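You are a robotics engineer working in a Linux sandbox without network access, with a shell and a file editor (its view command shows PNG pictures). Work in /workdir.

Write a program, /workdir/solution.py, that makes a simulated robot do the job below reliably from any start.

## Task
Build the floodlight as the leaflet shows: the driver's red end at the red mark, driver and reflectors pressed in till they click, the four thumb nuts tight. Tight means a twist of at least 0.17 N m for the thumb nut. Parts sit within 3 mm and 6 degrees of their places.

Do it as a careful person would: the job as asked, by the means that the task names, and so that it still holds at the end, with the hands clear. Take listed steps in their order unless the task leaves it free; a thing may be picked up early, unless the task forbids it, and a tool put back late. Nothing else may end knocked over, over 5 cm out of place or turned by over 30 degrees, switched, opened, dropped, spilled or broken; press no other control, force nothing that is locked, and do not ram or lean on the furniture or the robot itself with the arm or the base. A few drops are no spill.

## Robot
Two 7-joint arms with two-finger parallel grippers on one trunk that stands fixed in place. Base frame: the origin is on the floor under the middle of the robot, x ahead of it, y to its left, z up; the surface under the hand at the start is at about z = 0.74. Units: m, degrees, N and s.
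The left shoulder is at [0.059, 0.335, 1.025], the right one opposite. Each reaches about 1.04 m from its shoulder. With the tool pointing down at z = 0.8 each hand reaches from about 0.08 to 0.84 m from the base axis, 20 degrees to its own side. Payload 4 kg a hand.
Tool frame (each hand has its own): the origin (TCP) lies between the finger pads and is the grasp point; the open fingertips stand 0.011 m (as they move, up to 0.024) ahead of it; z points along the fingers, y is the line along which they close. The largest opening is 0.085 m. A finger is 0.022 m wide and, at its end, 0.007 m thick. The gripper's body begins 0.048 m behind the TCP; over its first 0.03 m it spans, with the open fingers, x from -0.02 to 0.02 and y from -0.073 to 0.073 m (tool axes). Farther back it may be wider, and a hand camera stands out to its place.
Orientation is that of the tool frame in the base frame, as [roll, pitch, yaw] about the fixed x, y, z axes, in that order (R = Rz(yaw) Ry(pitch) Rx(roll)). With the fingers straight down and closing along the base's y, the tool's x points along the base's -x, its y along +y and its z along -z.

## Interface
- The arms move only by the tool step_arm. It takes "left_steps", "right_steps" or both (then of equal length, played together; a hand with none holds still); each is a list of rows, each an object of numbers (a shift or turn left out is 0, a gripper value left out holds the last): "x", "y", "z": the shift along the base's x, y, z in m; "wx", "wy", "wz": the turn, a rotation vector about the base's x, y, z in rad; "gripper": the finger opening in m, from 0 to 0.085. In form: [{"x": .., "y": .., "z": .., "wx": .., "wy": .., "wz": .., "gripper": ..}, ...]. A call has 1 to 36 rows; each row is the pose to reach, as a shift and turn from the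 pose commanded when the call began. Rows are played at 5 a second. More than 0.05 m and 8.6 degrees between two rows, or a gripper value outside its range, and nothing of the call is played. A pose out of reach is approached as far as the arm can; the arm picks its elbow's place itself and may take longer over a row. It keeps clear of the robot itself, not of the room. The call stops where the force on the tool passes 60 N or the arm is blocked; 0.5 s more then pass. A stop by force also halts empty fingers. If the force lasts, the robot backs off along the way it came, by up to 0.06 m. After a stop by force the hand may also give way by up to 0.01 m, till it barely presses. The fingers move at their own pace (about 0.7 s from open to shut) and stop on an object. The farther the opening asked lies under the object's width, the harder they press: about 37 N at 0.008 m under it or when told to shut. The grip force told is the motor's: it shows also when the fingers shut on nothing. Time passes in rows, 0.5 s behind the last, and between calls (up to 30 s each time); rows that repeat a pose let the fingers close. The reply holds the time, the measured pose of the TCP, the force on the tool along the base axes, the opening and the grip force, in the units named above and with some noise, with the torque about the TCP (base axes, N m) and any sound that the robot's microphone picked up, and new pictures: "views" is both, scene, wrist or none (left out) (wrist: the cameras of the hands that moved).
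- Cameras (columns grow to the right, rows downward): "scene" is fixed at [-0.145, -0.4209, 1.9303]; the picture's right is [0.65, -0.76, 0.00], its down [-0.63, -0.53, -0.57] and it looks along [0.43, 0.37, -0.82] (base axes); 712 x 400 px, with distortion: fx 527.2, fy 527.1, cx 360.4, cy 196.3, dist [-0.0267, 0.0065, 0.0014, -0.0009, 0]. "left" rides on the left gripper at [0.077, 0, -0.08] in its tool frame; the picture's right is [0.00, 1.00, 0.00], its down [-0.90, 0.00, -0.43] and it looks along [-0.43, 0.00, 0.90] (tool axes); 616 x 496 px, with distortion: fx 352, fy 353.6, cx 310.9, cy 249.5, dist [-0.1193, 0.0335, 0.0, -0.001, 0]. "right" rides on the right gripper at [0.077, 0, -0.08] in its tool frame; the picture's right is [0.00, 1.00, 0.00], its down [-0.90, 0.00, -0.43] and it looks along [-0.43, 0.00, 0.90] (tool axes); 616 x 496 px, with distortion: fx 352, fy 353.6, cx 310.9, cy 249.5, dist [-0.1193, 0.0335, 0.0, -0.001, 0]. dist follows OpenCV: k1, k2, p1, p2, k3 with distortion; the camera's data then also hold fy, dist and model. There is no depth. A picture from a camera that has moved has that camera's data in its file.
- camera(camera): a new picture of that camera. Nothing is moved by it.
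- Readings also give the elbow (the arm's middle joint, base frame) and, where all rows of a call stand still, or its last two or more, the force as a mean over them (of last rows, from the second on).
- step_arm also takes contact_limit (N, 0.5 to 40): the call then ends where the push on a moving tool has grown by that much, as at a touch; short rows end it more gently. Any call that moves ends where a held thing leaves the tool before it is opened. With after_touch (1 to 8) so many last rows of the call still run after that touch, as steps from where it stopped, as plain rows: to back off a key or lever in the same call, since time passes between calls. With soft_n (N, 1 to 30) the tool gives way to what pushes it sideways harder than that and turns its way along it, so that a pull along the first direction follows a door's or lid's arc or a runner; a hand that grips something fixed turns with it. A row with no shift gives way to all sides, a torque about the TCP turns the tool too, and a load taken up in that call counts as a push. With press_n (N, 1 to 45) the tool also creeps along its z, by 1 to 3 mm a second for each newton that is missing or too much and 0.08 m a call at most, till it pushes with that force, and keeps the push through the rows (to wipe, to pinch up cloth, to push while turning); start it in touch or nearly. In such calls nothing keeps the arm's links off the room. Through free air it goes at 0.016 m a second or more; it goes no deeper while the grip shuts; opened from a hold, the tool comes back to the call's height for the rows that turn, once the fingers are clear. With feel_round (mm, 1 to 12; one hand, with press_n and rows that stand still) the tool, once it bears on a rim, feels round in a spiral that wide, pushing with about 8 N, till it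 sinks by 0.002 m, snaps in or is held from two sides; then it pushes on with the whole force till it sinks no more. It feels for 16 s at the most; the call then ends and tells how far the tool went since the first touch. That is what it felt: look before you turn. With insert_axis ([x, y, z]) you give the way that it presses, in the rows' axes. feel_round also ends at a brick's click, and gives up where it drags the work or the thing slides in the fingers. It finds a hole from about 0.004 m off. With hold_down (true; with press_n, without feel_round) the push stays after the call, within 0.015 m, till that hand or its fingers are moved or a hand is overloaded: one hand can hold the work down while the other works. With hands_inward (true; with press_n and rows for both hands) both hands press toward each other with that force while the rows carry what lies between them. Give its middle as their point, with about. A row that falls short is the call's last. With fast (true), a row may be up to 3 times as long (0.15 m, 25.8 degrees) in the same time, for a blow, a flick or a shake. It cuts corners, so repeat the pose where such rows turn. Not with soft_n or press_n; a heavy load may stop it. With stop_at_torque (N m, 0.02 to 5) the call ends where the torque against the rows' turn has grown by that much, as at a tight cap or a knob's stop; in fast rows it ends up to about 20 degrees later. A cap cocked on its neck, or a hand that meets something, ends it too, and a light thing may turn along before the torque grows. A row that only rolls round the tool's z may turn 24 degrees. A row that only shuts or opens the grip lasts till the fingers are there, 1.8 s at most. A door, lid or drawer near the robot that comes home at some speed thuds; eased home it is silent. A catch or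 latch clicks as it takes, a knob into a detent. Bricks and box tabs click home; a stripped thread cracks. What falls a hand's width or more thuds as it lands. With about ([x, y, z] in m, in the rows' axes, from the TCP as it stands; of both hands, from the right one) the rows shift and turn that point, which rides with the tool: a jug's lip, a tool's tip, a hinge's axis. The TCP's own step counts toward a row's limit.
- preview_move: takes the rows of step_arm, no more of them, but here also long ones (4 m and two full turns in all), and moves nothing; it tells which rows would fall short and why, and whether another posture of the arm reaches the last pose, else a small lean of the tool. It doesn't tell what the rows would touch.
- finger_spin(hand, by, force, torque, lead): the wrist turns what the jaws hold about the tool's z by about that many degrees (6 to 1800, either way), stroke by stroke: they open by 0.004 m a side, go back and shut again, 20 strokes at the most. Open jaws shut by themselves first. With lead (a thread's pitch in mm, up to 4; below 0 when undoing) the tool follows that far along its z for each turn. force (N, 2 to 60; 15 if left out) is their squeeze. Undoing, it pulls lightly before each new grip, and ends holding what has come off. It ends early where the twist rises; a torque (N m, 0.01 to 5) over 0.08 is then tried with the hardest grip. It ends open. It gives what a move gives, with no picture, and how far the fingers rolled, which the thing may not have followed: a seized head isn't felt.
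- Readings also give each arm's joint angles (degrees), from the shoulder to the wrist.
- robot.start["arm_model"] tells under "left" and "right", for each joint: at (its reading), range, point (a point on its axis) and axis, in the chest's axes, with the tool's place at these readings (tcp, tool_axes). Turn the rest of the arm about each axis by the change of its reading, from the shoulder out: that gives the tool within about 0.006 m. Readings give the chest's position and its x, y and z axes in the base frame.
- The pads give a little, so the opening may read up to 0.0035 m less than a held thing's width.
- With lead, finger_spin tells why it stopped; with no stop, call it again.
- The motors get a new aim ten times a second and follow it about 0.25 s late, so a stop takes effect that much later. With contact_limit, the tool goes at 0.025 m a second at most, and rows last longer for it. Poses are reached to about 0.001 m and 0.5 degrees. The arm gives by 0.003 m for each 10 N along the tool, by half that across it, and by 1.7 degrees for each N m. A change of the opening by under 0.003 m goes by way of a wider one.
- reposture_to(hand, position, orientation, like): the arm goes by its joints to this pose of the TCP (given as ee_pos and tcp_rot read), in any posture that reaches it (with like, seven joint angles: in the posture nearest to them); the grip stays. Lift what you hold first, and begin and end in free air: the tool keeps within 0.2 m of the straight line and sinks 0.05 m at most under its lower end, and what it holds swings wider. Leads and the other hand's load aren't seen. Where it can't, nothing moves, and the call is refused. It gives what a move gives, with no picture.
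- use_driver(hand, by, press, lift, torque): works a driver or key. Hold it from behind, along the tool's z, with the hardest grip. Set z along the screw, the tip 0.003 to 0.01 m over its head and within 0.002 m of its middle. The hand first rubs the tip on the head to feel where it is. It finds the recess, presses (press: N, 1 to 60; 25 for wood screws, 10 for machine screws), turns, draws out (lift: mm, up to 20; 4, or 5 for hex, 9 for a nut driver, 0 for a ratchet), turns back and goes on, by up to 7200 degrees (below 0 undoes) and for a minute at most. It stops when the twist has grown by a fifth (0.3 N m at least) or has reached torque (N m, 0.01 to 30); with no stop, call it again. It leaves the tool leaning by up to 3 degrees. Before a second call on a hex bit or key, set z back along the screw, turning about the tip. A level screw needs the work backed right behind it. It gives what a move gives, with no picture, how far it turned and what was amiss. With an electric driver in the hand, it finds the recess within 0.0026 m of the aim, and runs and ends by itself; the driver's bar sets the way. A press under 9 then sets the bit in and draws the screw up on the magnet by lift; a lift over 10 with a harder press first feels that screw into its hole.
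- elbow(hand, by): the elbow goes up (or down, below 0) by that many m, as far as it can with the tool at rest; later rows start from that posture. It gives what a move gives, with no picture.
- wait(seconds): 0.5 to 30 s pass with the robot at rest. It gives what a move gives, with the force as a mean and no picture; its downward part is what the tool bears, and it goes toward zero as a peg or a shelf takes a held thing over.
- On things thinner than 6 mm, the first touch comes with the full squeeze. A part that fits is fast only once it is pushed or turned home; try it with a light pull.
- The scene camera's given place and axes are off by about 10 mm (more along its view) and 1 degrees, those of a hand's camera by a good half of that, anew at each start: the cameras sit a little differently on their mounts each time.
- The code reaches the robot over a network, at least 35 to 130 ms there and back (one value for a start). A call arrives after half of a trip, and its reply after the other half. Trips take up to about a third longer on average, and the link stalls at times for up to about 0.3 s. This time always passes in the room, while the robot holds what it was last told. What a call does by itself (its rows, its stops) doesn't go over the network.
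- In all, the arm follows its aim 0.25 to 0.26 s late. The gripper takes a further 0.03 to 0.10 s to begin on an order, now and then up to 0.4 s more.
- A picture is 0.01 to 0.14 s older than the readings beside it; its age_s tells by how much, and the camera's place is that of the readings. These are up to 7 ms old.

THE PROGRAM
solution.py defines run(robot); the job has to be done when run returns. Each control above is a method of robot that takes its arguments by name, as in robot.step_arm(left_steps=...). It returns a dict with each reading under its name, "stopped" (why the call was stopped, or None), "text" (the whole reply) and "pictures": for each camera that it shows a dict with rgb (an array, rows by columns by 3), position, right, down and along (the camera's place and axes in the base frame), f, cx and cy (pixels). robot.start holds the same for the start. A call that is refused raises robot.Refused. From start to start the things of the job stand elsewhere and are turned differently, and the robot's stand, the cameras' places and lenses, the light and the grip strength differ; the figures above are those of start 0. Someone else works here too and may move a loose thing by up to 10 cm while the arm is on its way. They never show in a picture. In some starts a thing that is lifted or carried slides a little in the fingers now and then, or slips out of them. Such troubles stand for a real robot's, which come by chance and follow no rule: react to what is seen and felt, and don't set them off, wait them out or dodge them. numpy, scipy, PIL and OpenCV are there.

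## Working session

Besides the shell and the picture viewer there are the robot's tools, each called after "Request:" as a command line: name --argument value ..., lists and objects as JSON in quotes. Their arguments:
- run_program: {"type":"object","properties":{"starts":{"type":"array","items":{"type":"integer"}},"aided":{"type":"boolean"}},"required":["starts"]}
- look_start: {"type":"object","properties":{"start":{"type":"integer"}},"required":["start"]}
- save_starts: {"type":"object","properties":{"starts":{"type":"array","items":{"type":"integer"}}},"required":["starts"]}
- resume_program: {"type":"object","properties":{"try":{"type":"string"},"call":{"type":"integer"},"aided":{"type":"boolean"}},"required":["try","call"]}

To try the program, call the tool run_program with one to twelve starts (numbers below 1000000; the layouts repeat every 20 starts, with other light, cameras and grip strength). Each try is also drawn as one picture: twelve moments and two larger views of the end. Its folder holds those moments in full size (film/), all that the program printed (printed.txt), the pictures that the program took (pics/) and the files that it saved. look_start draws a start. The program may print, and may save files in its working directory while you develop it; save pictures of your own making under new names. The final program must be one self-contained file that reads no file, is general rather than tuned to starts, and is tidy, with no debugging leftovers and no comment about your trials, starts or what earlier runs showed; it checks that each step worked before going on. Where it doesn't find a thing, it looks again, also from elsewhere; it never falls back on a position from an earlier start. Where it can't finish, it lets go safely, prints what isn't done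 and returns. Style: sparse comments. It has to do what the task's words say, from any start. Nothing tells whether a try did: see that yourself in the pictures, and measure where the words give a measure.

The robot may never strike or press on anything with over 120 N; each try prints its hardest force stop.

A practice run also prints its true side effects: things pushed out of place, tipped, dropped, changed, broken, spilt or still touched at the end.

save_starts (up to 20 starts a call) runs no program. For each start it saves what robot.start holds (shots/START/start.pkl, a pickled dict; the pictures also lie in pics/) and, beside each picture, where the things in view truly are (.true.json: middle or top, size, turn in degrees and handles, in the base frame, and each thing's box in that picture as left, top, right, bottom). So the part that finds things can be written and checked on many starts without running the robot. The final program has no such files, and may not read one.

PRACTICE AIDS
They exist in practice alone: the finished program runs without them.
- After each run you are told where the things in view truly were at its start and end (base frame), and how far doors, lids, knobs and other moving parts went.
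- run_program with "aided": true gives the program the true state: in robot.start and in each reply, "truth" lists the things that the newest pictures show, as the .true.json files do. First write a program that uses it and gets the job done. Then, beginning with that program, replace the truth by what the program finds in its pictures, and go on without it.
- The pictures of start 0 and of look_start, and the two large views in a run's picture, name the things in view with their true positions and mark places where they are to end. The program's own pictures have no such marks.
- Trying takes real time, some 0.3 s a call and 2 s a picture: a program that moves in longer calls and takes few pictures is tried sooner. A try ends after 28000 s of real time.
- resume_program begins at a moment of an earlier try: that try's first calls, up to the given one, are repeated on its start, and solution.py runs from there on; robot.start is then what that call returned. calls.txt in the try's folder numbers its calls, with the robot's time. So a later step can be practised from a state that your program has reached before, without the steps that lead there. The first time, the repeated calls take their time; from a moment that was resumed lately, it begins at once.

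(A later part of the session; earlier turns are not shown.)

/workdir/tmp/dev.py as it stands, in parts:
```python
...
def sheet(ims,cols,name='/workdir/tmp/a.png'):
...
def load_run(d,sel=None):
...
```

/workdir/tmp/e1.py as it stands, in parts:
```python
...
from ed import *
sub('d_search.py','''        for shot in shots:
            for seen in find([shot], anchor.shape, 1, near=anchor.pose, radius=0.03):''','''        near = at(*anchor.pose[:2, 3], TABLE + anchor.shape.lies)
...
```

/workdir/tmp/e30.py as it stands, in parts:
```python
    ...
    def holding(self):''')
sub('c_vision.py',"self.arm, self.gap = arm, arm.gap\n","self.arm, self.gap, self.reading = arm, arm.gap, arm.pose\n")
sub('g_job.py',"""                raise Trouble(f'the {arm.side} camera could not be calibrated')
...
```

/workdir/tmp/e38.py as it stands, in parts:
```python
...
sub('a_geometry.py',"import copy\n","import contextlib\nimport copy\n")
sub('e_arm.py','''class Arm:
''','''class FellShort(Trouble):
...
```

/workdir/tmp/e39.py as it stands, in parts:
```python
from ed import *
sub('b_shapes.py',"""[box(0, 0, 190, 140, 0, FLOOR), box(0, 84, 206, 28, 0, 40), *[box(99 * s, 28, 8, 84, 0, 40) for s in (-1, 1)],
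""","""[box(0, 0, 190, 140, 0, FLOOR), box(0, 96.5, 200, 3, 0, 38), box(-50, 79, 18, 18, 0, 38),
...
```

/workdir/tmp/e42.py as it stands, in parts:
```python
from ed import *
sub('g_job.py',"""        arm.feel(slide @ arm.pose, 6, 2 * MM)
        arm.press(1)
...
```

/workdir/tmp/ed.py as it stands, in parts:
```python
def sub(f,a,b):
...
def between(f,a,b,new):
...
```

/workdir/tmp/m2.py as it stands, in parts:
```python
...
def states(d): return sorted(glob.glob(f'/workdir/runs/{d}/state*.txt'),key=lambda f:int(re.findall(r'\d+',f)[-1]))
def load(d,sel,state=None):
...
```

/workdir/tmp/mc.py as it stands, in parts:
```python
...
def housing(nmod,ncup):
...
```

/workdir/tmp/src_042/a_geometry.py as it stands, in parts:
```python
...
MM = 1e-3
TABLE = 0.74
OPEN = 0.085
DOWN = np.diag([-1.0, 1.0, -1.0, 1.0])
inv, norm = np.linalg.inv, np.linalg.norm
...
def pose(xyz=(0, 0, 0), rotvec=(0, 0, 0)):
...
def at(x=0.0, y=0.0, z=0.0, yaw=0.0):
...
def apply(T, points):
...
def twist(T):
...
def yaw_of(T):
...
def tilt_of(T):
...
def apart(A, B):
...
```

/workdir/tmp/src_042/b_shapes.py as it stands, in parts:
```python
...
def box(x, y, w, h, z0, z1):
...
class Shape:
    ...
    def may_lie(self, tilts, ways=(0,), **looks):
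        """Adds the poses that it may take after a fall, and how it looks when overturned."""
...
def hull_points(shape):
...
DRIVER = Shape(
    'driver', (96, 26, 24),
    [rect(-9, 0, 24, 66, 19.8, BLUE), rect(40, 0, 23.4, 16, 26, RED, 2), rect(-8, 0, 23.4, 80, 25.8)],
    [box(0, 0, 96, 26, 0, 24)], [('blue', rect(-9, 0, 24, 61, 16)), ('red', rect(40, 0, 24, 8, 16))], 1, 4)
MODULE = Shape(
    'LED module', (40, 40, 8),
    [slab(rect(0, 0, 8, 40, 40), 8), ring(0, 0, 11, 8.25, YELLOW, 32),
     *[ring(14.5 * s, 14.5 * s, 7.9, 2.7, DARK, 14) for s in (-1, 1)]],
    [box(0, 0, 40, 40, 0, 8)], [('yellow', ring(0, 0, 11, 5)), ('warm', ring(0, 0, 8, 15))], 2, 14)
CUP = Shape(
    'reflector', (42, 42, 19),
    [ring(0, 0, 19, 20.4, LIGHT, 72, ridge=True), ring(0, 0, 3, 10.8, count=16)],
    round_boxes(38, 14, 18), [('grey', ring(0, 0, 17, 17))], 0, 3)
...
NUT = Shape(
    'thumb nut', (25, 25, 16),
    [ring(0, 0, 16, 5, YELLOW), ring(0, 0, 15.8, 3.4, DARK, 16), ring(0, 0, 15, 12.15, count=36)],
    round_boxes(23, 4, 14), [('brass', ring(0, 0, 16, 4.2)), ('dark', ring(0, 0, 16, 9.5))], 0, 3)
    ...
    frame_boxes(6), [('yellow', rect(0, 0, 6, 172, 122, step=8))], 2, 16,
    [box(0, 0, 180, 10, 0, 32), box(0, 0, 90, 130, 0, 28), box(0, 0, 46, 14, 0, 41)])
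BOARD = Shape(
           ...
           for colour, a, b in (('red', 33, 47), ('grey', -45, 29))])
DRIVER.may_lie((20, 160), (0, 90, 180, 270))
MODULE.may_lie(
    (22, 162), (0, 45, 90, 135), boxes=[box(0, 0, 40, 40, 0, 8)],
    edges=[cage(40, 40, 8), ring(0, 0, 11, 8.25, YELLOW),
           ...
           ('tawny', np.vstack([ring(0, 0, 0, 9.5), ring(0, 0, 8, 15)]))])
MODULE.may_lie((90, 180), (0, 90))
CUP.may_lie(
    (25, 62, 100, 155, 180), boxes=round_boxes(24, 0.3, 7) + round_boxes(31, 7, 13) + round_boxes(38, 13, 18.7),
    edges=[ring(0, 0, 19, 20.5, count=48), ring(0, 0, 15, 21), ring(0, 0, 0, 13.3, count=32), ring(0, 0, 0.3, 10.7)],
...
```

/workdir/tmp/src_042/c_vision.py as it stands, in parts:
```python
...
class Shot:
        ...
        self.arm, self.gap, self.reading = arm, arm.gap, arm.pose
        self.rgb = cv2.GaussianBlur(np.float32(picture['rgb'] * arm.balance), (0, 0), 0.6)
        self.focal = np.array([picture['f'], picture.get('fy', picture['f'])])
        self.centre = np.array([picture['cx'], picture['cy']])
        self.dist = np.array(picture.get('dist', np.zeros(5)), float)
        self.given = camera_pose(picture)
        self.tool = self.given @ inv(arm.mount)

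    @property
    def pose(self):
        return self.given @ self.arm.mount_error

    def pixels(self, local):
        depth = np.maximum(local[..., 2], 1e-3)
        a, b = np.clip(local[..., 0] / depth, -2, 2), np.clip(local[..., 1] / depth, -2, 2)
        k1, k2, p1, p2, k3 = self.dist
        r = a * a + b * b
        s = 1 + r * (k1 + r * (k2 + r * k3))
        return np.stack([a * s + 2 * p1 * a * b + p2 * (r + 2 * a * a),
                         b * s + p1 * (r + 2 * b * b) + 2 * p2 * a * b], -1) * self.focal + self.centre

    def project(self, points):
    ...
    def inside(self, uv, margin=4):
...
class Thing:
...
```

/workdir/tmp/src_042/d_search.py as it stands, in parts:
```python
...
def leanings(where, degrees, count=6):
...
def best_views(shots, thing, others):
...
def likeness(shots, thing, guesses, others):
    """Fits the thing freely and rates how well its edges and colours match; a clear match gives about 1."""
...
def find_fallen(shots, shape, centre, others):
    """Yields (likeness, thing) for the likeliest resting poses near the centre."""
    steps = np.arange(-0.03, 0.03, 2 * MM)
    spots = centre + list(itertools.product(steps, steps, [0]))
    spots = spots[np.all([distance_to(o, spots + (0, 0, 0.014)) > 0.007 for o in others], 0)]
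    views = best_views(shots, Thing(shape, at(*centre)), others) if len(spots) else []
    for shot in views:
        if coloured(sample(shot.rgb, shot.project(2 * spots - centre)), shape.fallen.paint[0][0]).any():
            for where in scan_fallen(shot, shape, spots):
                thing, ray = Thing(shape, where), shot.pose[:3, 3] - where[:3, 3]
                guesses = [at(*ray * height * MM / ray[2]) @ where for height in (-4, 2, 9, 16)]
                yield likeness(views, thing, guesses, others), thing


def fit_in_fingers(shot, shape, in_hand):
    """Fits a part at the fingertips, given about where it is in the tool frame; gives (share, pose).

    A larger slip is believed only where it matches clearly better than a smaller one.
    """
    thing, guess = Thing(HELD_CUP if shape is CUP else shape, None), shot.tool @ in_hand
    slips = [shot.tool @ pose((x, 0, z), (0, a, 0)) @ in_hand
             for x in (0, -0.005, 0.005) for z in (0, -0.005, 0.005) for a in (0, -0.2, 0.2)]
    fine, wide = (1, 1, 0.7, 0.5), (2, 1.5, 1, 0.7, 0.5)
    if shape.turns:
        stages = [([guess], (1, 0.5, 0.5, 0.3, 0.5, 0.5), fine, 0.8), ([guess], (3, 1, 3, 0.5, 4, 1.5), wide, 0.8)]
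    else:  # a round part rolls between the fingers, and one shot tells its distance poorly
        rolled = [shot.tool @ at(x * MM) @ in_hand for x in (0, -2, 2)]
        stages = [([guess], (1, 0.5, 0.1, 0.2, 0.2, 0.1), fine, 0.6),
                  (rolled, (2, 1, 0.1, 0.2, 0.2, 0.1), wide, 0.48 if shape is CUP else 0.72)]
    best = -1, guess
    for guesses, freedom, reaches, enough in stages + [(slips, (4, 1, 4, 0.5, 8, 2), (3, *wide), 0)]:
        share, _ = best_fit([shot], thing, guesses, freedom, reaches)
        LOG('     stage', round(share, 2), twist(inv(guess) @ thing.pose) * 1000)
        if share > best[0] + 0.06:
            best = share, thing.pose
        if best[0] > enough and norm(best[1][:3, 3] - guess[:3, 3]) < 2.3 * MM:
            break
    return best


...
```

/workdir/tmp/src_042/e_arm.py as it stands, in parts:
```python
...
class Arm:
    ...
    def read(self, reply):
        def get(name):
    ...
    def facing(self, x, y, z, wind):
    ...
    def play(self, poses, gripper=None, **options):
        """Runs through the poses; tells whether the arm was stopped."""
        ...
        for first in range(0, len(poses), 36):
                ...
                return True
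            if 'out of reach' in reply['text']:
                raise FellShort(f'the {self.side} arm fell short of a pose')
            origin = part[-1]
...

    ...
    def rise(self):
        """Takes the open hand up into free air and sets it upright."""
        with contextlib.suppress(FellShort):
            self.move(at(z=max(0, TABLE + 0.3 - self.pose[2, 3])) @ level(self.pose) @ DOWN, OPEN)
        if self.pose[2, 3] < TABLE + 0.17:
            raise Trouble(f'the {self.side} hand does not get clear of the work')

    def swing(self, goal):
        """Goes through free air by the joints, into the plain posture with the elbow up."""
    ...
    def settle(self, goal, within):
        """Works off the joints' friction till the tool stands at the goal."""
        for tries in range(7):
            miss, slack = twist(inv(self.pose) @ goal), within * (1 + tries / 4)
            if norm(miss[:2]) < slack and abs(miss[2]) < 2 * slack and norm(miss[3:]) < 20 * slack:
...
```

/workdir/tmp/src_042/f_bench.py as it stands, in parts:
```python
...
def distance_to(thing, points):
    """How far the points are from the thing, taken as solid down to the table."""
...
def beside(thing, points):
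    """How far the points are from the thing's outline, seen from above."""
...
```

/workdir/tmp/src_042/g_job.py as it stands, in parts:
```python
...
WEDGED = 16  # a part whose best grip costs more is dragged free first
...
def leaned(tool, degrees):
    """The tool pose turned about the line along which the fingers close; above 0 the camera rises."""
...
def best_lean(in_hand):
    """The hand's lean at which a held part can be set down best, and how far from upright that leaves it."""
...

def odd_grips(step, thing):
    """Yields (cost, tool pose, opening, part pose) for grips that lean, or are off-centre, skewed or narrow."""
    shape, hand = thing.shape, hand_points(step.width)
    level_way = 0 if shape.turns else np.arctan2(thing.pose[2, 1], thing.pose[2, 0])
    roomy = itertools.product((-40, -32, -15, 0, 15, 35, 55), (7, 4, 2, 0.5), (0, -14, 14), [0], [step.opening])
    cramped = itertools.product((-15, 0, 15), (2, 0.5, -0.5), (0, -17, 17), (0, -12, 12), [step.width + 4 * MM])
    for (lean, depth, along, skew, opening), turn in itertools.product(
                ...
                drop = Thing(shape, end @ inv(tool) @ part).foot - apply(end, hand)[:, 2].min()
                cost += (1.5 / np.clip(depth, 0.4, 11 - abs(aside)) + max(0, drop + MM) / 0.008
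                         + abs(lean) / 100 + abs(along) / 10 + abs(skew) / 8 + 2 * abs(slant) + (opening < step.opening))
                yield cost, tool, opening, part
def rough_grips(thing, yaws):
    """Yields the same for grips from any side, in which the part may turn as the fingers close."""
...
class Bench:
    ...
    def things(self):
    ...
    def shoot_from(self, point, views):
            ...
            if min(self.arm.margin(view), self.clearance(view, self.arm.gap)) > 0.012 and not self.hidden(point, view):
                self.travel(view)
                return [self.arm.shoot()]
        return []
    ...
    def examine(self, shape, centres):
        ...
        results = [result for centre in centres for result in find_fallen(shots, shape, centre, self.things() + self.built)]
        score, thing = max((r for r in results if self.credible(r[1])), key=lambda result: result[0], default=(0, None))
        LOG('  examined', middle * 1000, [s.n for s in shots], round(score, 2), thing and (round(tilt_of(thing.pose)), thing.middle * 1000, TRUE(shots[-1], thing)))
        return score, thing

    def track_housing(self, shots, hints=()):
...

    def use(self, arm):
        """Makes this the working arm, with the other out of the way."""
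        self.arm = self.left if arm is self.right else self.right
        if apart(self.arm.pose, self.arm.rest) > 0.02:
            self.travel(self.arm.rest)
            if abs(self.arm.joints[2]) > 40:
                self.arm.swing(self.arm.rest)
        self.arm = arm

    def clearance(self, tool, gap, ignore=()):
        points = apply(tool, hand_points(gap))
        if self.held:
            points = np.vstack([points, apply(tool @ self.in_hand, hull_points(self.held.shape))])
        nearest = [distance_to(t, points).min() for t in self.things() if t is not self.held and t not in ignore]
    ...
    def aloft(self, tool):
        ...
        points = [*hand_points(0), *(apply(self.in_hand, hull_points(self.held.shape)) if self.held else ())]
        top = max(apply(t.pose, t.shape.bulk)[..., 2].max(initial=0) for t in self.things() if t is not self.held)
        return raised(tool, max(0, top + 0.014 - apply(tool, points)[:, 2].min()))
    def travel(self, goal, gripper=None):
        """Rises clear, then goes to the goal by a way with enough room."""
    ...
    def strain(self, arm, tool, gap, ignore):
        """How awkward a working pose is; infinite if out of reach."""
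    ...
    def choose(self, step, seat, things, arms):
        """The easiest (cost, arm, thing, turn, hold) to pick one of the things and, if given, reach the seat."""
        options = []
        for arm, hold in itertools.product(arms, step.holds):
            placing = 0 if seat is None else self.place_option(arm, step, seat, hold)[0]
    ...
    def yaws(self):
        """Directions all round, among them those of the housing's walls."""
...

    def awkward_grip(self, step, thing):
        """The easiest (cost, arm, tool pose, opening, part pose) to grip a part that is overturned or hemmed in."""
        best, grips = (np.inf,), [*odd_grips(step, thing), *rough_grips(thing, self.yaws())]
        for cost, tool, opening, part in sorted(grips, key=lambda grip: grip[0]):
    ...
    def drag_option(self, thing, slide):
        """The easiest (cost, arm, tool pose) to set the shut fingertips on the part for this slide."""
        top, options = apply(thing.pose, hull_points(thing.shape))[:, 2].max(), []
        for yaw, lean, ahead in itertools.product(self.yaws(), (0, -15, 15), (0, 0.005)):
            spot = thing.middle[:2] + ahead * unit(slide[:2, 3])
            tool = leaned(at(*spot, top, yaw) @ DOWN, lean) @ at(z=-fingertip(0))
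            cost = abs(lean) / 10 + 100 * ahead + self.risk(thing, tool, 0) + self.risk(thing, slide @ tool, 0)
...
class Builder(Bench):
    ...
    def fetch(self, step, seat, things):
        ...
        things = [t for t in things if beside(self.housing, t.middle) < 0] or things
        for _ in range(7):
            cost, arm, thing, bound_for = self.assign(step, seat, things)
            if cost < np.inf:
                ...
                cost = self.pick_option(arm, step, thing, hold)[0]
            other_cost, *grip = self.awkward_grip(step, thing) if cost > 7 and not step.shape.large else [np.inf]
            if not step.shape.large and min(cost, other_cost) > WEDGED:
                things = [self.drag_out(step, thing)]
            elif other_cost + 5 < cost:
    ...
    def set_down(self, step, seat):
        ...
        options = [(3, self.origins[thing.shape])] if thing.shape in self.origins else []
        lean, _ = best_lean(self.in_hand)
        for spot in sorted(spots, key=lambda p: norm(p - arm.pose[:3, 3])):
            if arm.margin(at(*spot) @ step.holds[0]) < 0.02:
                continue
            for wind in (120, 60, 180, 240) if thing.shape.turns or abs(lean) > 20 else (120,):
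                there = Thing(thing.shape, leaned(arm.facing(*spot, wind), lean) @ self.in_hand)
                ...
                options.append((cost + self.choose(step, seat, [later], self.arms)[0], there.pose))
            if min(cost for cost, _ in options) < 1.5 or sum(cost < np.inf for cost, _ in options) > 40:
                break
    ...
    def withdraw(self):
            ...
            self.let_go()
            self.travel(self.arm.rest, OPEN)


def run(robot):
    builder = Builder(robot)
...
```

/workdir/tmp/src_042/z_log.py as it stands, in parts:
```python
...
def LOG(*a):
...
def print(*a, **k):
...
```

```bash
cd /workdir; for s in 2 5 13 15 6; do echo "== $s"; tac runs/042_start$s/log.txt | sed '/DROP/q' | tac | grep -E "DROP|turning|drag|^- |GOT|set down|gap|before|seen|examined.*\] (0\.[5-9]|1\.)[0-9]* \(" | sed 's/np.float64//; s/array//; s/, [0-9]*, [0-9]*, [0-9]*, [0-9]*\]/]/; s/examined \[[^]]*\]/ex/; s/\([0-9]\.[0-9][0-9][0-9][0-9]\)[0-9]*/\1/g' | cut -c1-110 | head -44; done; cat tmp/v2.py; sed -n '/^def yaw_of/,/^$/p' src/a_geometry.py
```

```text
== 2
DROP [ 13.7 -57.2] 356
  ex [144] 1.05 (89, ([434.6, 122.2, 752. ]), '')
  turning right 2.22 lean 0 ((-0.9086), 2) waist [ 4.  -0.  16.7] open 0.033 room 0.0116
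  before 0.73 [ 1.7 -1.1  0.5  4.9  4.9  0.3]
  gap 0.0243 37.6 [-0.1 -0.3  0.3]
  set down 0.05 [406.9  84.5 758. ]
  ex [150] 1.09 (89, ([406. ,  92.1, 752.3]), '')
  turning right 2.22 lean 0 ((-0.7640), 2) waist [-4.   0.  16.7] open 0.033 room 0.0141
  before 0.67 [  0.5  -1.2  -0.1  10.7 -14.3   0.2]
  gap 0.0249 37.6 [ 0.  -0.4  0.3]
  set down 0.05 [406.9  84.6 758. ]
  ex [156] 1.09 (89, ([406.4,  91.5, 752.1]), '')
  turning right 2.22 lean 0 ((-0.5222), 2) waist [-4.  -0.  16.7] open 0.033 room 0.0134
  before 0.88 [  1.4  -1.2   0.4  -4.7 -13.5   0.2]
  gap 0.025 38.2 [ 0.8 -0.4 -0.1]
  set down 0.05 [406.9  84.5 758. ]
  ex [162] 1.07 (89, ([401.8,  91. , 752.2]), '')
  turning right 2.21 lean 0 ((-0.7582), 2) waist [ 4.  -0.  16.7] open 0.033 room 0.0125
  before 0.9 [ 1.4 -1.1  0.3  3.6 -7.6  0.2]
  gap 0.0248 36.9 [0.4 0.1 1.1]
  set down 0.05 [406.9  84.5 758. ]
  ex [168] 1.1 (89, ([407.7,  93.3, 752. ]), '')
  turning right 2.22 lean 0 ((-0.5953), 2) waist [-4.  -0.  16.7] open 0.033 room 0.0131
  before 0.67 [ 0.4 -1.3 -0.1 -1.6 -9.   0.5]
  gap 0.0239 38.0 [-0.1  0.4  0.3]
  set down 0.05 [406.9  84.5 758. ]
  ex [174] 1.08 (89, ([405.1,  93.6, 751.6]), '')
  turning right 2.21 lean 0 ((-0.5650), 2) waist [-4.   0.  16.7] open 0.033 room 0.0157
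  before 0.87 [ -0.6  -1.6  -0.9 -15.4  -2.9   0.7]
  gap 0.0241 37.3 [ 0.4  0.2 -0.4]
  set down 0.05 [406.9  84.5 758. ]
  ex [180] 1.08 (89, ([408.3,  93.3, 752.2]), '')
  turning right 2.21 lean 0 ((-0.6258), 2) waist [-4.   0.  16.7] open 0.033 room 0.0127
  before 0.88 [-1.  -1.2 -1.   6.1  6.9  0.2]
  gap 0.0241 37.4 [1.  0.  0.6]
  set down 0.05 [406.9  84.5 758. ]
  ex [186] 1.07 (89, ([405.2,  93.3, 751.5]), '')
- no hand can take the thumb nut to its seat
  ex [223] 1.08 (89, ([405.2,  93.2, 751.6]), '')
  turning right 2.22 lean 0 ((-0.6091), 2) waist [-4.   0.  16.7] open 0.033 room 0.0146
  before 0.74 [-0.2 -1.7 -0.7 -8.5 -7.   0.7]
  gap 0.0242 37.8 [-0.1 -0.2  0.6]
  set down 0.05 [359.4  84.8 758. ]
  ex [229] 1.06 (89, ([359.6,  93.1, 752.1]), '')
== 5
DROP [-1.5 40.2] 207
- not seen
- not seen
- not seen
  ex [220] 1.23 (1, ([304.1,  25.7, 753.7]), '')
  ex [250] 0.55 (90, ([301. , 513.3, 751.1]), '')
- not seen
  ex [292] 0.54 (90, ([302.2, 530.5, 757.1]), '')
- not seen
  ex [329] 0.53 (88, ([300.7, 510.5, 763.5]), '')
- not seen
== 13
DROP [89.3 23.2] 424
  ex [142, 143, 144, 145] 0.66 (57, ([ 561.2, -370.5,  772.4]), '')
  ex [150, 151] 0.55 (65, ([761. , 455.5, 755.5]), '')
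  ex [152] 0.74 (104, ([533.3, 195. , 801.7]), '')
  ex [159] 0.6 (63, ([396.8, 424.4, 774.5]), '')
  ex [164] 0.58 (101, ([552.8, 410.6, 776.9]), '')
  ex [169] 0.63 (101, ([543.8, 206.8, 778.8]), '')
  ex [178] 0.54 (99, ([293.4, -68.5, 760.7]), '')
  turning left 2.45 lean 0 ((-13.6500), 2) waist [ 4.  -0.  15.2] open 0.05 room 0.0108
  before 0.3 [  0.5  -0.1   0.6  -0.6 -15.4   0. ]
- the reflector is no longer between the fingers
  ex [206] 0.7 (60, ([429.3, 209. , 798. ]), '')
  ex [211] 0.54 (100, ([296.7, -62.9, 760.8]), '')
  ex [216] 0.58 (98, ([291.1, 497.9, 761.3]), '')
  ex [221] 0.6 (62, ([317.2, 485.2, 780.6]), '')
  ex [226] 0.6 (101, ([556.5, 413.1, 780.6]), '')
  ex [231] 0.52 (99, ([551.7, 246.9, 770.4]), '')
- not seen
  ex [248, 249] 0.78 (55, ([ 571. , -377.8,  757.2]), '')
  ex [260] 0.68 (96, ([494.7, 163.9, 789.5]), '')
- the left arm fell short of a pose
== 15
DROP [-70.8  40. ] 299
  ex [108] 0.7 (26, ([580.3,  16. , 775.2]), '')
  ex [113] 0.65 (63, ([430.7, 239.7, 766.1]), '')
  ex [118] 0.7 (101, ([561.8, 390.2, 774. ]), '')
  ex [128] 0.54 (65, ([ 306.2, -207.4,  760.6]), '')
  ex [133, 134] 0.63 (65, ([ 804. , -137.8,  774.1]), '')
- not seen
  ex [147] 0.55 (97, ([309.9, 277.3, 760. ]), '')
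  ex [152] 0.56 (99, ([ 292.9, -205.5,  760.7]), '')
  ex [157] 0.69 (63, ([586.7,   8.3, 777.8]), '')
  ex [162] 0.58 (99, ([307.2, 318.5, 766.1]), '')
  ex [171] 0.62 (65, ([411.4, 240.7, 773.6]), '')
  ex [176] 0.64 (102, ([537.3, 284.6, 782.3]), '')
  ex [181] 0.5 (103, ([538.4, -21. , 777.9]), '')
- not seen
  ex [198] 0.52 (100, ([583.9,  -9.7, 784.9]), '')
  ex [213] 0.72 (62, ([575.8,  19.5, 777.9]), '')
  ex [218] 0.55 (98, ([ 294.7, -198.1,  760.6]), '')
  ex [223] 0.59 (99, ([239.1, 269. , 758.1]), '')
  ex [230] 0.6 (103, ([438.2, 366.1, 775.1]), '')
  ex [235] 0.64 (101, ([558.8, 387.3, 788.1]), '')
  ex [240] 0.5 (103, ([525.3, -22. , 777.9]), '')
  turning left 10.86 lean 0 ((15.3354), 2) waist [-4.6 -2.  20.6] open 0.041 room 0.0016
  before 0.28 [ 1.   0.3 -0.1 -2.5 13.7 -0. ]
- the reflector is no longer between the fingers
  ex [258, 259] 0.66 (100, ([ 577.4, -510. ,  770.2]), '')
  ex [263] 0.55 (98, ([ 294.6, -198. ,  760.9]), '')
  ex [268] 0.74 (56, ([420.7,  54.5, 783.7]), '')
  ex [273] 0.59 (103, ([324.9, 341.1, 781.6]), '')
  ex [278] 0.63 (101, ([559.6, 387.2, 789.2]), '')
  ex [283] 0.53 (103, ([538.4, -20.9, 778.3]), '')
  turning left 4.12 lean 0 ((55.7496), 0) waist [-8.   0.  20.2] open 0.05 room 0.0011
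  before 0.17 [ 0.1  0.1 -0.1 -0.   0.9 -0. ]
- the reflector is no longer between the fingers
== 6
DROP [ 57.  -67.3] 426
  ex [150] 1.15 (162, ([384. , 242.9, 767.4]), '')
  turning left 15.81 lean 32 ((39.8031), 3.5) waist [-17.    0.   31.3] open 0.048 room 0.0001
  before 0.73 [  0.2   0.2  -0.4   8.  -28.9   3. ]
- the fingers met something beside the LED module
  ex [178] 1.12 (162, ([384.1, 243. , 767.6]), '')
  drag left 0.0 [ 47.8 -14.8] lean 0
  ex [183] 1.09 (158, ([394.1, 236. , 768.6]), '')
  turning left 4.86 lean 15 ((52.6975), 2) waist [ 4.   0.  20.5] open 0.048 room 0.0032
  before 0.92 [1.  0.1 0.1 1.1 2.3 1. ]
  gap 0.0399 30.1 [ 0.5  0.  -0.3]
  set down 1.06 [512.5  58.  766.1]
  ex [189] 0.89 (90, ([516. ,  59.4, 759.4]), '')
  turning left 2.44 lean 0 ((-0.0912), 2) waist [-4.  -0.  15.5] open 0.048 room 0.0101
  before 0.93 [ -0.4  -0.1   0.3  -1.2 -11.4   0.6]
  gap 0.0398 30.6 [-0.2 -0.5  0.1]
  set down 0.18 [515.9  56.  766. ]
  ex [195] 0.83 (90, ([515.7,  59.5, 759.4]), '')
  turning left 2.22 lean 0 ((-0.1259), 2) waist [ 0.   0.  15.5] open 0.048 room 0.0208
  before 0.85 [ 0.5  0.1  0.8 -3.4 -1.   0.5]
  gap 0.0401 30.4 [-0.4  0.7 -0.2]
  set down 0.18 [515.9  56.  766. ]
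  ex [201] 0.8 (90, ([516.3,  60.2, 759.3]), '')
  turning left 2.22 lean 0 ((-0.0571), 2) waist [ 0.   0.  15.5] open 0.048 room 0.0214
  before 0.86 [ 0.4  0.   0.4 -1.5  3.2  2.7]
  gap 0.04 30.8 [ 0.8 -0.6  0.2]
  set down 0.18 [515.9  56.  766.1]
  ex [207] 0.82 (90, ([516.5,  59. , 759.7]), '')
  turning left 2.22 lean 0 ((-0.1685), 2) waist [ 0.  -0.  15.5] open 0.048 room 0.0217
  before 0.87 [ 0.6  0.   0.7 -1.8 -7.4  1.2]
  gap 0.04 30.4 [0.4 0.3 0. ]
  set down 0.18 [515.9  56.  766. ]
  ex [213] 0.8 (90, ([517.3,  59.9, 759.5]), '')
  turning left 2.22 lean 0 ((-0.1565), 2) waist [-4.   0.  15.5] open 0.048 room 0.0225
  before 0.92 [ 0.6 -0.1  0.5 -1.7 -4.3  3. ]
  gap 0.0401 30.8 [ 0.1 -0.3  0.3]
  set down 0.18 [515.9  56.  766.1]
  ex [219] 0.77 (90, ([515.8,  60.2, 759.6]), '')
- no hand can take the LED module to its seat
  ex [241] 0.83 (90, ([515.9,  60.2, 759.5]), '')
  turning left 2.22 lean 0 ((-0.1952), 2) waist [-4.  -0.  15.5] open 0.048 room 0.0212
  before 0.82 [ 0.5 -0.1  0.6  2.7  1.6  0.8]
  gap 0.0398 31.0 [0.  0.7 0.4]
  set down 0.18 [580.1  56.  766. ]
import sys; sys.path.insert(0,'/workdir/tmp')
from dev import *
ims=[]
for a in sys.argv[3:]:
    d,ns=a.split(':')
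    for s in load_run(d,[int(x) for x in ns.split(',')])[0]:
        im=cv2.resize(bgr(s),None,fx=float(sys.argv[2]),fy=float(sys.argv[2]),interpolation=cv2.INTER_AREA); cv2.putText(im,f'{d[-2:]}:{s.n}',(3,16),0,.55,(0,0,255),1); ims.append(im)
sheet(ims,int(sys.argv[1]))
def yaw_of(T):
    return np.degrees(np.arctan2(-T[0, 1], T[1, 1]))
```

```bash
cd /workdir; for s in 5 3 13; do tac runs/042_start$s/log.txt | sed '/DROP/q' | tac | grep -E "examined" | head -9 | sed 's/array//' | cut -c1-120; echo; done; cd tmp; cat > v3.py <<'EOF'
from m2 import *
ims=[]
for d,p,rng in (('042_start5',(.515,.168,.808),range(80,150)),('042_start3',(.394,.2,.777),range(60,120)),('042_start13',(.521,.099,.778),range(150,235)),('042_start15',(.583,.01,.777),range(105,165))):
    S,_=load_run(d,rng); p=np.array(p)
    S=[s for s in S if s.inside(s.project(p)) and apply(inv(s.pose),p)[2]>0]; S.sort(key=lambda s:norm((s.pose[:3,3]-p)*(1.3,1.3,1)))
    for s in S[:12:2]:
        im=cv2.resize(cv2.getRectSubPix(bgr(s),(150,150),tuple(s.project(p))),None,fx=1.7,fy=1.7,interpolation=cv2.INTER_CUBIC); cv2.putText(im,f'{d[9:]}:{s.n}',(3,16),0,.55,(0,0,255),1); ims.append(im)
sheet(ims,6)
EOF
python3 v3.py
```

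```text
  examined [535.6 215.6 751.2] [81, 82, 83, 84, 85] 0 None
  examined [491.7 315.3 753. ] [86, 87, 88, 89, 90] 0.16 (153, ([493.2, 311.2, 750. ]), '')
  examined [456. 546. 753.] [91, 92, 93, 94, 95] 0.31 (152, ([445.5, 549.7, 750.8]), '')
  examined [491.6 200.3 806.1] [96, 97, 98, 99, 100] 0.47 (152, ([558. , 228.5, 804.8]), '')
  examined [ 728. -602.  753.] [101, 102, 103] 0.08 (177, ([ 744.7, -587.7,  746.2]), '')
  examined [568.  170.9 749.5] [104, 105, 106, 107, 108] 0.32 (159, ([544.6,  93.2, 759.4]), '')
  examined [306. -46. 753.] [109, 110, 111, 112, 113] 0.42 (88, ([290.2, -59.6, 755.3]), '')
  examined [ 290. -130.  753.] [126, 127, 128, 129, 130] 0.37 (91, ([ 297.9, -157.4,  755. ]), '')
  examined [833.9 -51.1 753. ] [] 0 None

  examined [395.8 200.6 776.2] [72, 73, 74, 75, 76] 0.48 (20, ([394.1, 200.7, 772. ]), '')
  examined [453.6 206.8 768.2] [77, 78, 79, 80, 81] 0.62 (23, ([393.6, 200.2, 770.9]), '')
  examined [326.8 478.2 770.2] [82, 83, 84, 85, 86] 0.38 (164, ([306.7, 414. , 762.2]), '')
  examined [487.9 509.5 768.2] [87, 88, 89, 90, 91] 0.56 (175, ([507.6, 578.1, 780.7]), '')
  examined [530.5 178.4 750.3] [92, 93, 94, 95, 96] 0.41 (92, ([547.1, 197.3, 776.7]), '')
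  examined [393.  202.1 766.6] [110, 111, 112, 113, 114] 0.62 (87, ([390. , 202.2, 785. ]), '')
  examined [300.5  43.5 753. ] [115, 116, 117, 118, 119] 0 None
  examined [259.7  20.3 753. ] [120, 121, 122, 123, 124] 0.36 (174, ([255.7,  30.8, 746.5]), '')
  examined [453.8 207.  767.9] [125, 126, 127, 128, 129] 0.57 (26, ([397. , 199.7, 775.5]), '')

  examined [ 557.6 -401.3  751.4] [142, 143, 144, 145] 0.66 (57, ([ 561.2, -370.5,  772.4]), '')
  examined [250. 274. 753.] [146, 147, 148, 149] 0.36 (60, ([243.9, 257.4, 769.7]), '')
  examined [790. 462. 753.] [150, 151] 0.55 (65, ([761. , 455.5, 755.5]), '')
  examined [480.8 175.5 775.9] [152, 153, 154, 155, 156] 0.74 (104, ([533.3, 195. , 801.7]), '')
  examined [830. 462. 753.] [] 0 None
  examined [ 606. -866.  753.] [157, 158] 0.34 (100, ([ 600.6, -879.3,  785.9]), '')
  examined [369.7 499.6 768.8] [159, 160, 161, 162, 163] 0.6 (63, ([396.8, 424.4, 774.5]), '')
  examined [560.5 468.5 767.9] [164, 165, 166, 167, 168] 0.58 (101, ([552.8, 410.6, 776.9]), '')
  examined [562.5 182.5 750.1] [169, 170, 171, 172, 173] 0.63 (101, ([543.8, 206.8, 778.8]), '')
```

View /workdir/tmp/a.png

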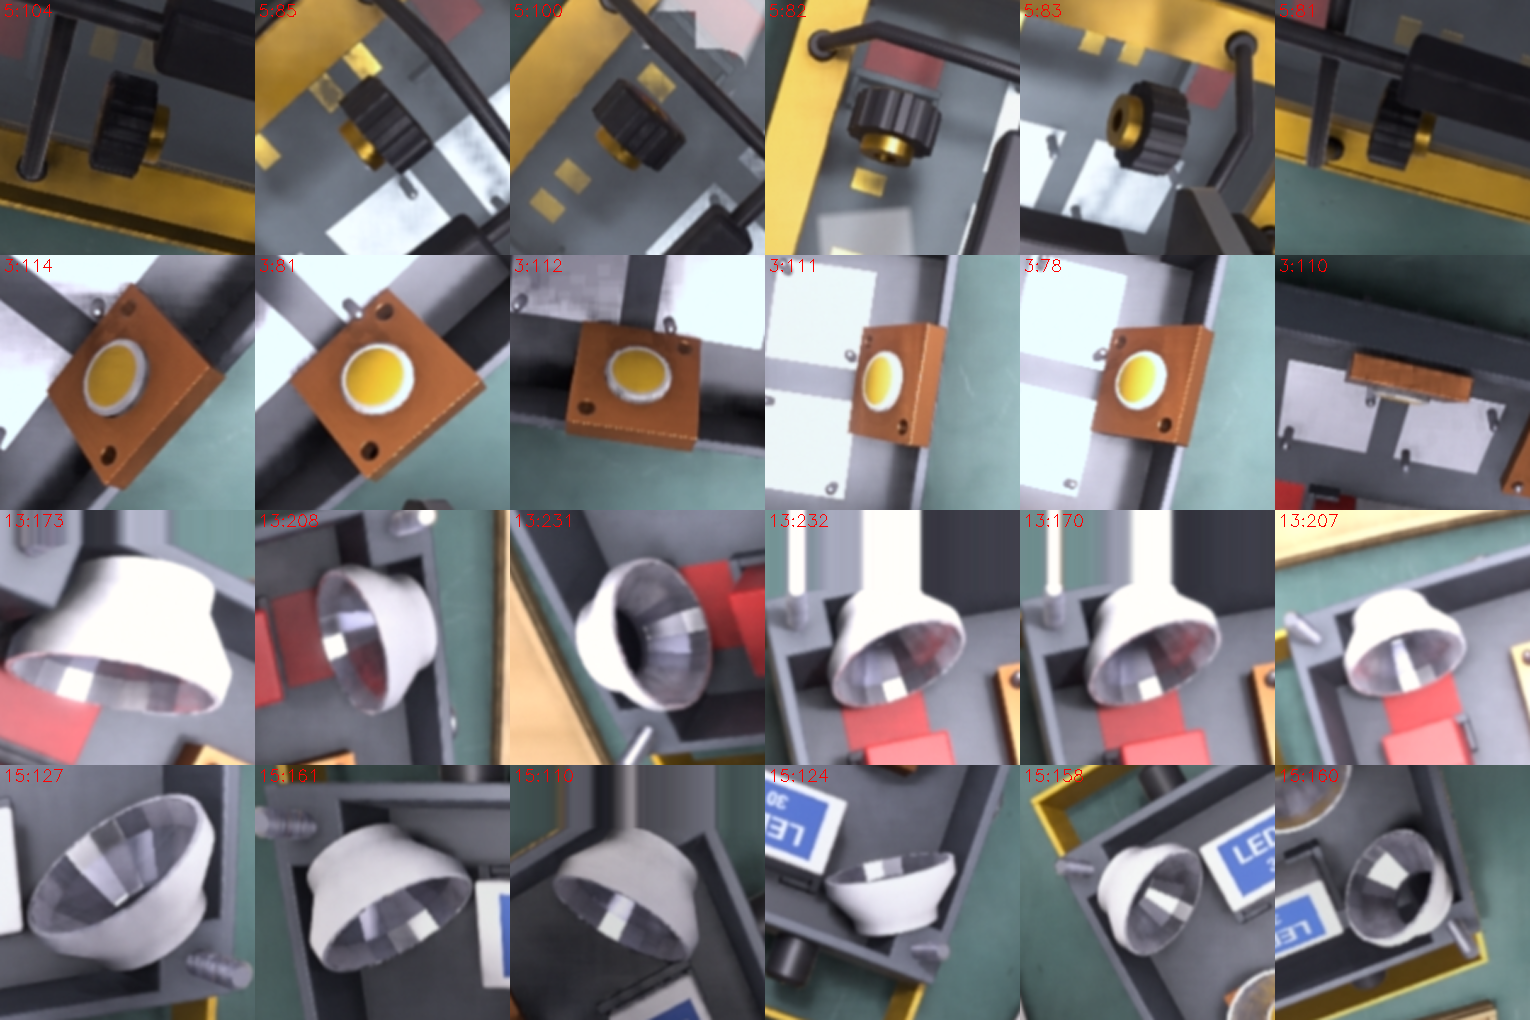

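```bash
cd /workdir/tmp; cat > e43.py <<'EOF'
from ed import *
# A: shortfalls on the way are harmless
sub('e_arm.py',"""            if 'out of reach' in reply['text']:
""","""            if 'out of reach' in reply['text'] and norm(twist(inv(self.pose) @ part[-1]) * np.repeat((1, 0.1), 3)) > 0.003:
""")
sub('g_job.py',"""                self.travel(view)
""","""                with contextlib.suppress(FellShort):
                    self.travel(view)
""")
# B
between('g_job.py',"    def use(self, arm):","    def clearance",'''    def use(self, arm):
        """Makes this the working arm, in a plain posture, with the other out of the way."""
        for self.arm in sorted(self.arms, key=lambda a: a is arm):
            if abs(arm.joints[0]) > 110 if self.arm is arm else apart(self.arm.pose, self.arm.rest) > 0.02:
                self.park()

    def park(self):
        with contextlib.suppress(FellShort):
            self.travel(self.arm.rest, OPEN)
        if abs(self.arm.joints[2]) > 40 or apart(self.arm.pose, self.arm.rest) > 0.02:
            self.arm.swing(self.arm.rest)

''')
sub('g_job.py',"            self.travel(self.arm.rest, OPEN)\n\n\ndef run","            self.park()\n\n\ndef run")
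# C
sub('b_shapes.py',"DRIVER.may_lie((20, 160), (0, 90, 180, 270))\n","DRIVER.may_lie((20, 160), (0, 90, 180, 270))\nDRIVER.may_lie((90, 270))\n")
sub('g_job.py',"top = max(apply(t.pose, t.shape.bulk)[..., 2].max(initial=0) for t in self.things() if t is not self.held)","top = max(t.top for t in self.things() if t is not self.held)")
sub('c_vision.py',"""    @property
    def overturned""","""    @property
    def top(self):
        return apply(self.pose, np.vstack([hull_points(self.shape), *self.shape.bulk]))[:, 2].max()

    @property
    def overturned""")
sub('g_job.py',"        top, options = apply(thing.pose, hull_points(thing.shape))[:, 2].max(), []\n","        options = []\n")
sub('g_job.py',"at(*spot, top, yaw)","at(*spot, thing.top, yaw)")
# D
sub('b_shapes.py',"MODULE.may_lie((90, 180), (0, 90))","MODULE.may_lie((45, 65, 90, 115, 135, 180), (0, 90))")
sub('b_shapes.py',"(25, 62, 100, 155, 180), boxes","(25, 45, 62, 80, 100, 130, 155, 180), boxes")
sub('b_shapes.py',"box(0, 0, 90, 130, 0, 28), ","*[box(42 * s, 0, 7, 130, 0, 28) for s in (-1, 1)], ")
sub('d_search.py',"""    spots = spots[np.all([distance_to(o, spots + (0, 0, 0.014)) > 0.007 for o in others], 0)]
""","""    spots = spots[np.all([beside(o, spots) > 0 if o.shape is shape else distance_to(o, spots + (0, 0, 0.008)) > -0.0055
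                          for o in others], 0)]
""")
# E
sub('g_job.py',"def awkward_grip(self, step, thing):","def awkward_grip(self, step, thing, urgency):")
sub('g_job.py',"[*odd_grips(step, thing), *rough_grips(thing, self.yaws())]","[*odd_grips(step, thing, urgency), *rough_grips(thing, self.yaws())]")
sub('g_job.py',"def odd_grips(step, thing):","def odd_grips(step, thing, urgency):")
sub('g_job.py','''    """Yields (cost, tool pose, opening, part pose) for grips that lean, or are off-centre, skewed or narrow."""
''','''    """Yields (cost, tool pose, opening, part pose) for grips that lean, or are off-centre, skewed or narrow.

    urgency: a further cost for those from which the part cannot be set down upright.
    """
''')
sub('g_job.py',"cost += (1.5 / np.clip(depth, 0.4, 11 - abs(aside)) + max(0, drop + MM) / 0.008\n","cost += (urgency * (cost > 0) + 1.5 / np.clip(depth, 0.4, 11 - abs(aside)) + max(0, drop + MM) / 0.008\n")
sub('g_job.py',"        for _ in range(7):\n            cost, arm, thing, bound_for","        for tries in range(7):\n            cost, arm, thing, bound_for")
sub('g_job.py',"""            other_cost, *grip = self.awkward_grip(step, thing) if cost > 7 and not step.shape.large else [np.inf]
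            if not step.shape.large and min(cost, other_cost) > WEDGED:
""","""            hard = cost > 7 and not step.shape.large
            other_cost, *grip = self.awkward_grip(step, thing, min(2 * tries, 6)) if hard else [np.inf]
            if hard and min(cost, other_cost) > WEDGED:
""")
between('g_job.py',"            for wind in (120, 60, 180, 240) if","            if min(cost for cost, _ in options)",'''            for wind in (120, 60, 180, 240) if thing.shape.turns or abs(lean) > 20 or unfinished else (120,):
                there = Thing(thing.shape, leaned(arm.facing(*spot, wind), lean) @ self.in_hand)
                there.pose = at(*(spot - there.middle)[:2], TABLE + 0.006 - there.foot) @ there.pose
                cost = self.strain(arm, there.pose @ inv(self.in_hand), step.opening, ())
                if unfinished:
                    turning = leaned(at(*there.middle, np.degrees(np.arctan2(*-there.pose[1::-1, 2]))) @ DOWN, -32) @ at(z=-0.017)
                    cost += min(self.strain(a, turning, step.opening, ()) for a in self.arms)
                later = Thing(thing.shape, at(*spot[:2], TABLE + 0.006, yaw_of(there.pose)))
                options.append((cost + self.choose(step, seat, [later], self.arms)[0], there.pose))
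''')
sub('g_job.py',"        lean, _ = best_lean(self.in_hand)\n","        lean, unfinished = best_lean(self.in_hand)\n")
EOF
python3 e43.py; sed -n '/^def coloured/,/^def /p' ../src/c_vision.py; sed -n '/^def visible_edges/,/^def adjust/p' ../src/c_vision.py
cat > t13.py <<'EOF'
from m2 import *
dev.LOG=lambda *a:None
def cases(d):
    L=open(f'/workdir/runs/{d}/log.txt').read().split('DROP')[-1]
    for m in re.finditer(r'examined \[([^]]*)\] \[([^]]*)\] ([0-9.]+)',L):
        if m[2]: yield np.array(m[1].split(),float)*MM, eval(m[2]+','), float(m[3])
T={'5':(NUT,(.515,.168,.808)),'3':(MODULE,(.394,.2,.777)),'13':(CUP,(.521,.099,.778)),'15':(CUP,(.583,.01,.777))}
if __name__=='__main__':
  for k in sys.argv[1:]:
    shape,p=T[k]; d='042_start'+k; n=0
    for mid,sel,old in cases(d):
        b,S=load(d,sel,states(d)[-1]); grid=apart(at(*mid[:2],b.housing.pose[2,3]),b.housing.pose)<.004
        if not (grid or norm(mid[:2]-p[:2])<.04): continue
        c=mid-(0,0,.01)
        cs=apply(at(*c,yaw_of(b.housing.pose)),list(itertools.product((-0.055,0,0.055),(-0.03,0.03),[0]))) if grid else [c]
        t0=time.time(); R=sorted([r for c in cs for r in find_fallen(S,shape,c,b.things()+b.built)],key=lambda r:-r[0])
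        f=lambda R:[(round(float(s),2),round(tilt_of(t.pose)),round(norm(t.middle-p)*1000)) for s,t in R[:2]]
        print(k,sel[0],'grid' if grid else 'odd',old,'true',f([r for r in R if norm(r[1].middle-p)<.012]),'false',f([r for r in R if norm(r[1].middle-p)>=.012]),round(time.time()-t0),flush=True)
        n+=1
        if n>2: break
EOF
(python3 t13.py 5 3 > o1.txt &) ; python3 t13.py 13 15; cat o1.txt
```

```text
def coloured(rgb, colour):
    r, g, b = np.moveaxis(rgb + 3, -1, 0)
    tests = {
        'red': lambda: (np.maximum(g, b) < 0.72 * r) & (abs(g - b) < 0.14 * r),
        'blue': lambda: (r < 0.75 * b) & (g < 0.86 * b),
        'yellow': lambda: (np.minimum(r, g) - b > 0.3 * np.maximum(r, g)) & (g > 0.68 * r),
        'brass': lambda: (b < 0.9 * g) & (r > 0.95 * g),
        'tawny': lambda: (b < 0.56 * r) & (g > 1.15 * b) | coloured(rgb, 'yellow'),
        'warm': lambda: (r > 1.02 * b) & (r >= 0.98 * g),
        'grey': lambda: (r > 0.88 * g) & (b > 0.87 * r),
        'dark': lambda: coloured(rgb, 'grey') & (g < 150),
        'green': lambda: (r < 0.88 * g) & (b < 1.2 * g),
        'wood': lambda: (b < 0.85 * r) & (g > 0.62 * r) & (b > 0.52 * g),
        'ground': lambda: coloured(rgb, 'green') | coloured(rgb, 'wood')}
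    return tests[colour]()


def camera_pose(picture):
def visible_edges(shot, thing, others):
    """The thing's edge points that the shot can show: camera coordinates, pixels, normals and rows."""
    edges = thing.looks.edges
    to_camera = inv(shot.pose) @ thing.pose
    eye = inv(to_camera)[:3, 3]
    points, along = edges[:, :3].copy(), edges[:, 3:6]
    points += edges[:, 9:10] * unit(np.cross(along, eye - points))
    side_shows = np.sum(np.cross(along, (0, 0, 1)) * (eye - points), 1) > 0
    points[:, 2] -= edges[:, 11] * side_shows
    local = apply(to_camera, points)
    uv = shot.pixels(local)
    keep = in_sight(shot, thing, points, others)
    step = unit(shot.pixels(local[keep] + 1e-4 * along[keep] @ to_camera[:3, :3].T) - uv[keep])
    return local[keep], uv[keep], np.c_[step[:, 1], -step[:, 0]], edges[keep]


def find_edges(shot, uv, normal, edges, reach):
    """Searches along each normal; gives the offset of the best edge (px) and its strength."""
    offsets = np.arange(-np.ceil(reach) - 2.5, np.ceil(reach) + 2.6, 0.5)
    line_uv = uv[:, None] + offsets[:, None] * normal[:, None]
    aside = np.c_[-normal[:, 1], normal[:, 0]][:, None]
    profile = sum(sample(shot.rgb, line_uv + k * aside) for k in (-1.2, 0, 1.2)) / 3
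    slope = (profile[:, 6:-2] - profile[:, 2:-6]) / 2
    crest = (2 * profile[:, 4:-4] - profile[:, 8:] - profile[:, :-8]) / 4
    tone = edges[:, None, 6:9]
    signed = np.sum(np.where(edges[:, None, 10:11] > 0, crest, slope) * tone, 2)
    response = np.where(tone.any(2), signed, norm(slope, axis=2))
    before, here, after = response[:, :-2], response[:, 1:-1], response[:, 2:]
    offsets = offsets[5:-5]
    merit = np.sqrt(np.maximum(here, 0)) * ((here >= before) & (here > after)) * np.exp(-(offsets / reach) ** 2)
    pick = np.arange(len(uv)), merit.argmax(1)
    a, b, c = before[pick], here[pick], after[pick]
    shift = np.clip(0.25 * (c - a) / np.maximum(2 * b - a - c, 1e-6), -0.25, 0.25)
    return offsets[pick[1]] + shift, np.where(merit[pick] > 0, b, 0)


def adjust(shots, things, freedom, reaches, others=(), cameras=()):
13 152 grid 0.74 true [(0.87, 81, 2), (0.63, 63, 4)] false [(0.71, 47, 35), (0.7, 84, 54)] 74
13 206 grid 0.7 true [(0.85, 83, 1), (0.69, 83, 3)] false [(0.71, 46, 36), (0.68, 83, 57)] 81
13 260 grid 0.68 true [(0.91, 82, 2), (0.82, 82, 2)] false [(0.74, 47, 35), (0.69, 47, 39)] 89
15 108 grid 0.7 true [(1.02, 78, 1), (0.97, 78, 1)] false [(0.71, 61, 79), (0.7, 46, 71)] 79
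15 157 grid 0.69 true [(1.01, 79, 1), (0.97, 78, 1)] false [(0.69, 81, 64), (0.66, 62, 77)] 82
15 198 odd 0.52 true [(0.65, 45, 9), (0.63, 41, 11)] false [(0.6, 79, 27), (0.53, 100, 27)] 13
5 96 grid 0.47 true [(1.0, 90, 1), (0.99, 89, 1)] false [(0.55, 88, 13), (0.51, 86, 77)] 57
5 131 grid 0.49 true [(0.99, 89, 1), (0.81, 87, 1)] false [(0.55, 89, 13), (0.5, 88, 13)] 57
5 183 grid 0.45 true [(0.99, 89, 1), (0.88, 88, 1)] false [(0.52, 88, 13), (0.51, 85, 51)] 62
3 72 odd 0.48 true [(0.78, 48, 1), (0.73, 61, 2)] false [(0.63, 112, 28), (0.5, 90, 28)] 37
3 77 grid 0.62 true [(0.65, 62, 2), (0.61, 25, 6)] false [(0.46, 116, 20), (0.45, 23, 16)] 193
```

```bash
cd /workdir/tmp; pkill -f t13.py; cat > e44.py <<'EOF'
from ed import *
sub('g_job.py',"""default=(0, None))
        LOG('  examined'""","""default=(0, None))
        if score > 0.55:
            score = refine_fallen(shots, thing, self.things() + self.built)
        LOG('  examined'""")
sub('d_search.py',"def fit_in_fingers(",'''def refine_fallen(shots, thing, others):
    """Tilts the thing every way till it matches no better; gives its likeness."""
    views, before, score = best_views(shots, thing, others), -1, 0
    to_middle = at(z=thing.shape.size[2] / 2)
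    while score > before + 0.02:
        guesses = [T @ inv(to_middle) for T in leanings(thing.pose @ to_middle, 0.15 / thing.shape.radius)]
        before, score = score, likeness(views, thing, guesses, others)
    return score


def fit_in_fingers(''')
EOF
python3 e44.py; cat > t14.py <<'EOF'
from t13 import *
for k,first,cs in eval(sys.argv[1]):
    shape,p=T.get(k,(DRIVER,(.546,.226,.785))); d='042_start'+k
    b,S=load(d,range(first,first+5),states(d)[-1]); O=b.things()+b.built
    O=[o for o in O if not (o in b.loose and o.shape is shape)]
    t0=time.time(); R=sorted([r for c in cs for r in find_fallen(S,shape,np.array(c),O)],key=lambda r:-r[0])
    out=[]
    for s,t in [r for r in R if norm(r[1].middle-p)<.012][:2]+[r for r in R if norm(r[1].middle-p)>=.012][:2]:
        a=(round(float(s),2),round(tilt_of(t.pose)),round(norm(t.middle-p)*1000)); t1=time.time(); s=refine_fallen(S,t,O)
        out.append((a,(round(float(s),2),round(tilt_of(t.pose)),round(norm(t.middle-p)*1000))))
    print(k,first,out,round(time.time()-t0),round(time.time()-t1,1),flush=True)
EOF
(python3 t14.py "[('3',72,[(.396,.2,.766)]),('3',77,[(.4,.2,.758)]),('3',87,[(.5,.57,.758)]),('17',40,[(.54,.225,.757)])]" > o1.txt 2>&1 &) ; python3 t14.py "[('13',152,[(.515,.12,.766),(.52,.19,.766)]),('13',206,[(.515,.12,.766),(.44,.21,.766)]),('15',118,[(.56,.39,.758)]),('15',268,[(.43,.055,.766)])]"; cat o1.txt; grep examined ../runs/042_start17/log.txt | cut -c1-110 | grep -E "^  examined \[4[0-9][0-9]\.?[0-9 ]* +(7|2)"
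```

```text
13 152 [((0.92, 83, 2), (0.99, 83, 2)), ((0.89, 83, 2), (0.99, 83, 2)), ((0.71, 47, 37), (0.72, 48, 38)), ((0.69, 79, 88), (0.71, 78, 87))] 27 0.8
13 206 [((0.8, 83, 2), (0.97, 83, 2)), ((0.7, 83, 7), (0.97, 83, 2)), ((0.69, 126, 167), (0.75, 127, 166)), ((0.68, 80, 156), (0.7, 80, 156))] 30 1.2
15 118 [((0.65, 100, 381), (0.76, 101, 381)), ((0.6, 100, 381), (0.67, 101, 381))] 13 0.8
15 268 [((0.69, 126, 161), (0.71, 126, 160)), ((0.65, 130, 153), (0.72, 131, 152))] 17 1.1
3 72 [((0.81, 49, 1), (1.05, 54, 1)), ((0.78, 48, 1), (1.05, 54, 1)), ((0.57, 90, 28), (0.55, 90, 28)), ((0.47, 90, 27), (0.45, 86, 27))] 37 1.7
3 77 [((1.01, 56, 1), (1.09, 54, 1)), ((0.99, 51, 1), (1.09, 54, 1)), ((0.47, 3, 16), (0.5, 4, 17)), ((0.35, 89, 27), (0.39, 88, 27))] 36 1.0
  examined [481.7 247.7 767.4] [49, 50, 51, 52, 53] 0.69 (158, array([548.4, 225.4, 785.8]), '')
  examined [481.9 247.6 767.3] [98, 99, 100, 101, 102] 0.75 (159, array([545.6, 226.7, 785.5]), '')
  examined [484.4 715.5 753. ] [134, 135, 136, 137, 138] 0.18 (89, array([503. , 736. , 752.3]), '')
  examined [481.6 247.6 767.5] [161, 162, 163, 164, 165] 0.37 (160, array([496.5, 282.3, 781. ]), '')
  examined [481.8 247.6 767.2] [233, 234, 235, 236, 237] 0.4 (95, array([455.1, 192.5, 773. ]), '')
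  examined [420.8 764.1 753. ] [244, 245, 246, 247, 248] 0.14 (90, array([416.7, 781.3, 759.1]), '')
  examined [481.4 247.6 767.2] [271, 272, 273, 274, 275] 0.38 (162, array([454.9, 188.8, 769.7]), '')
```

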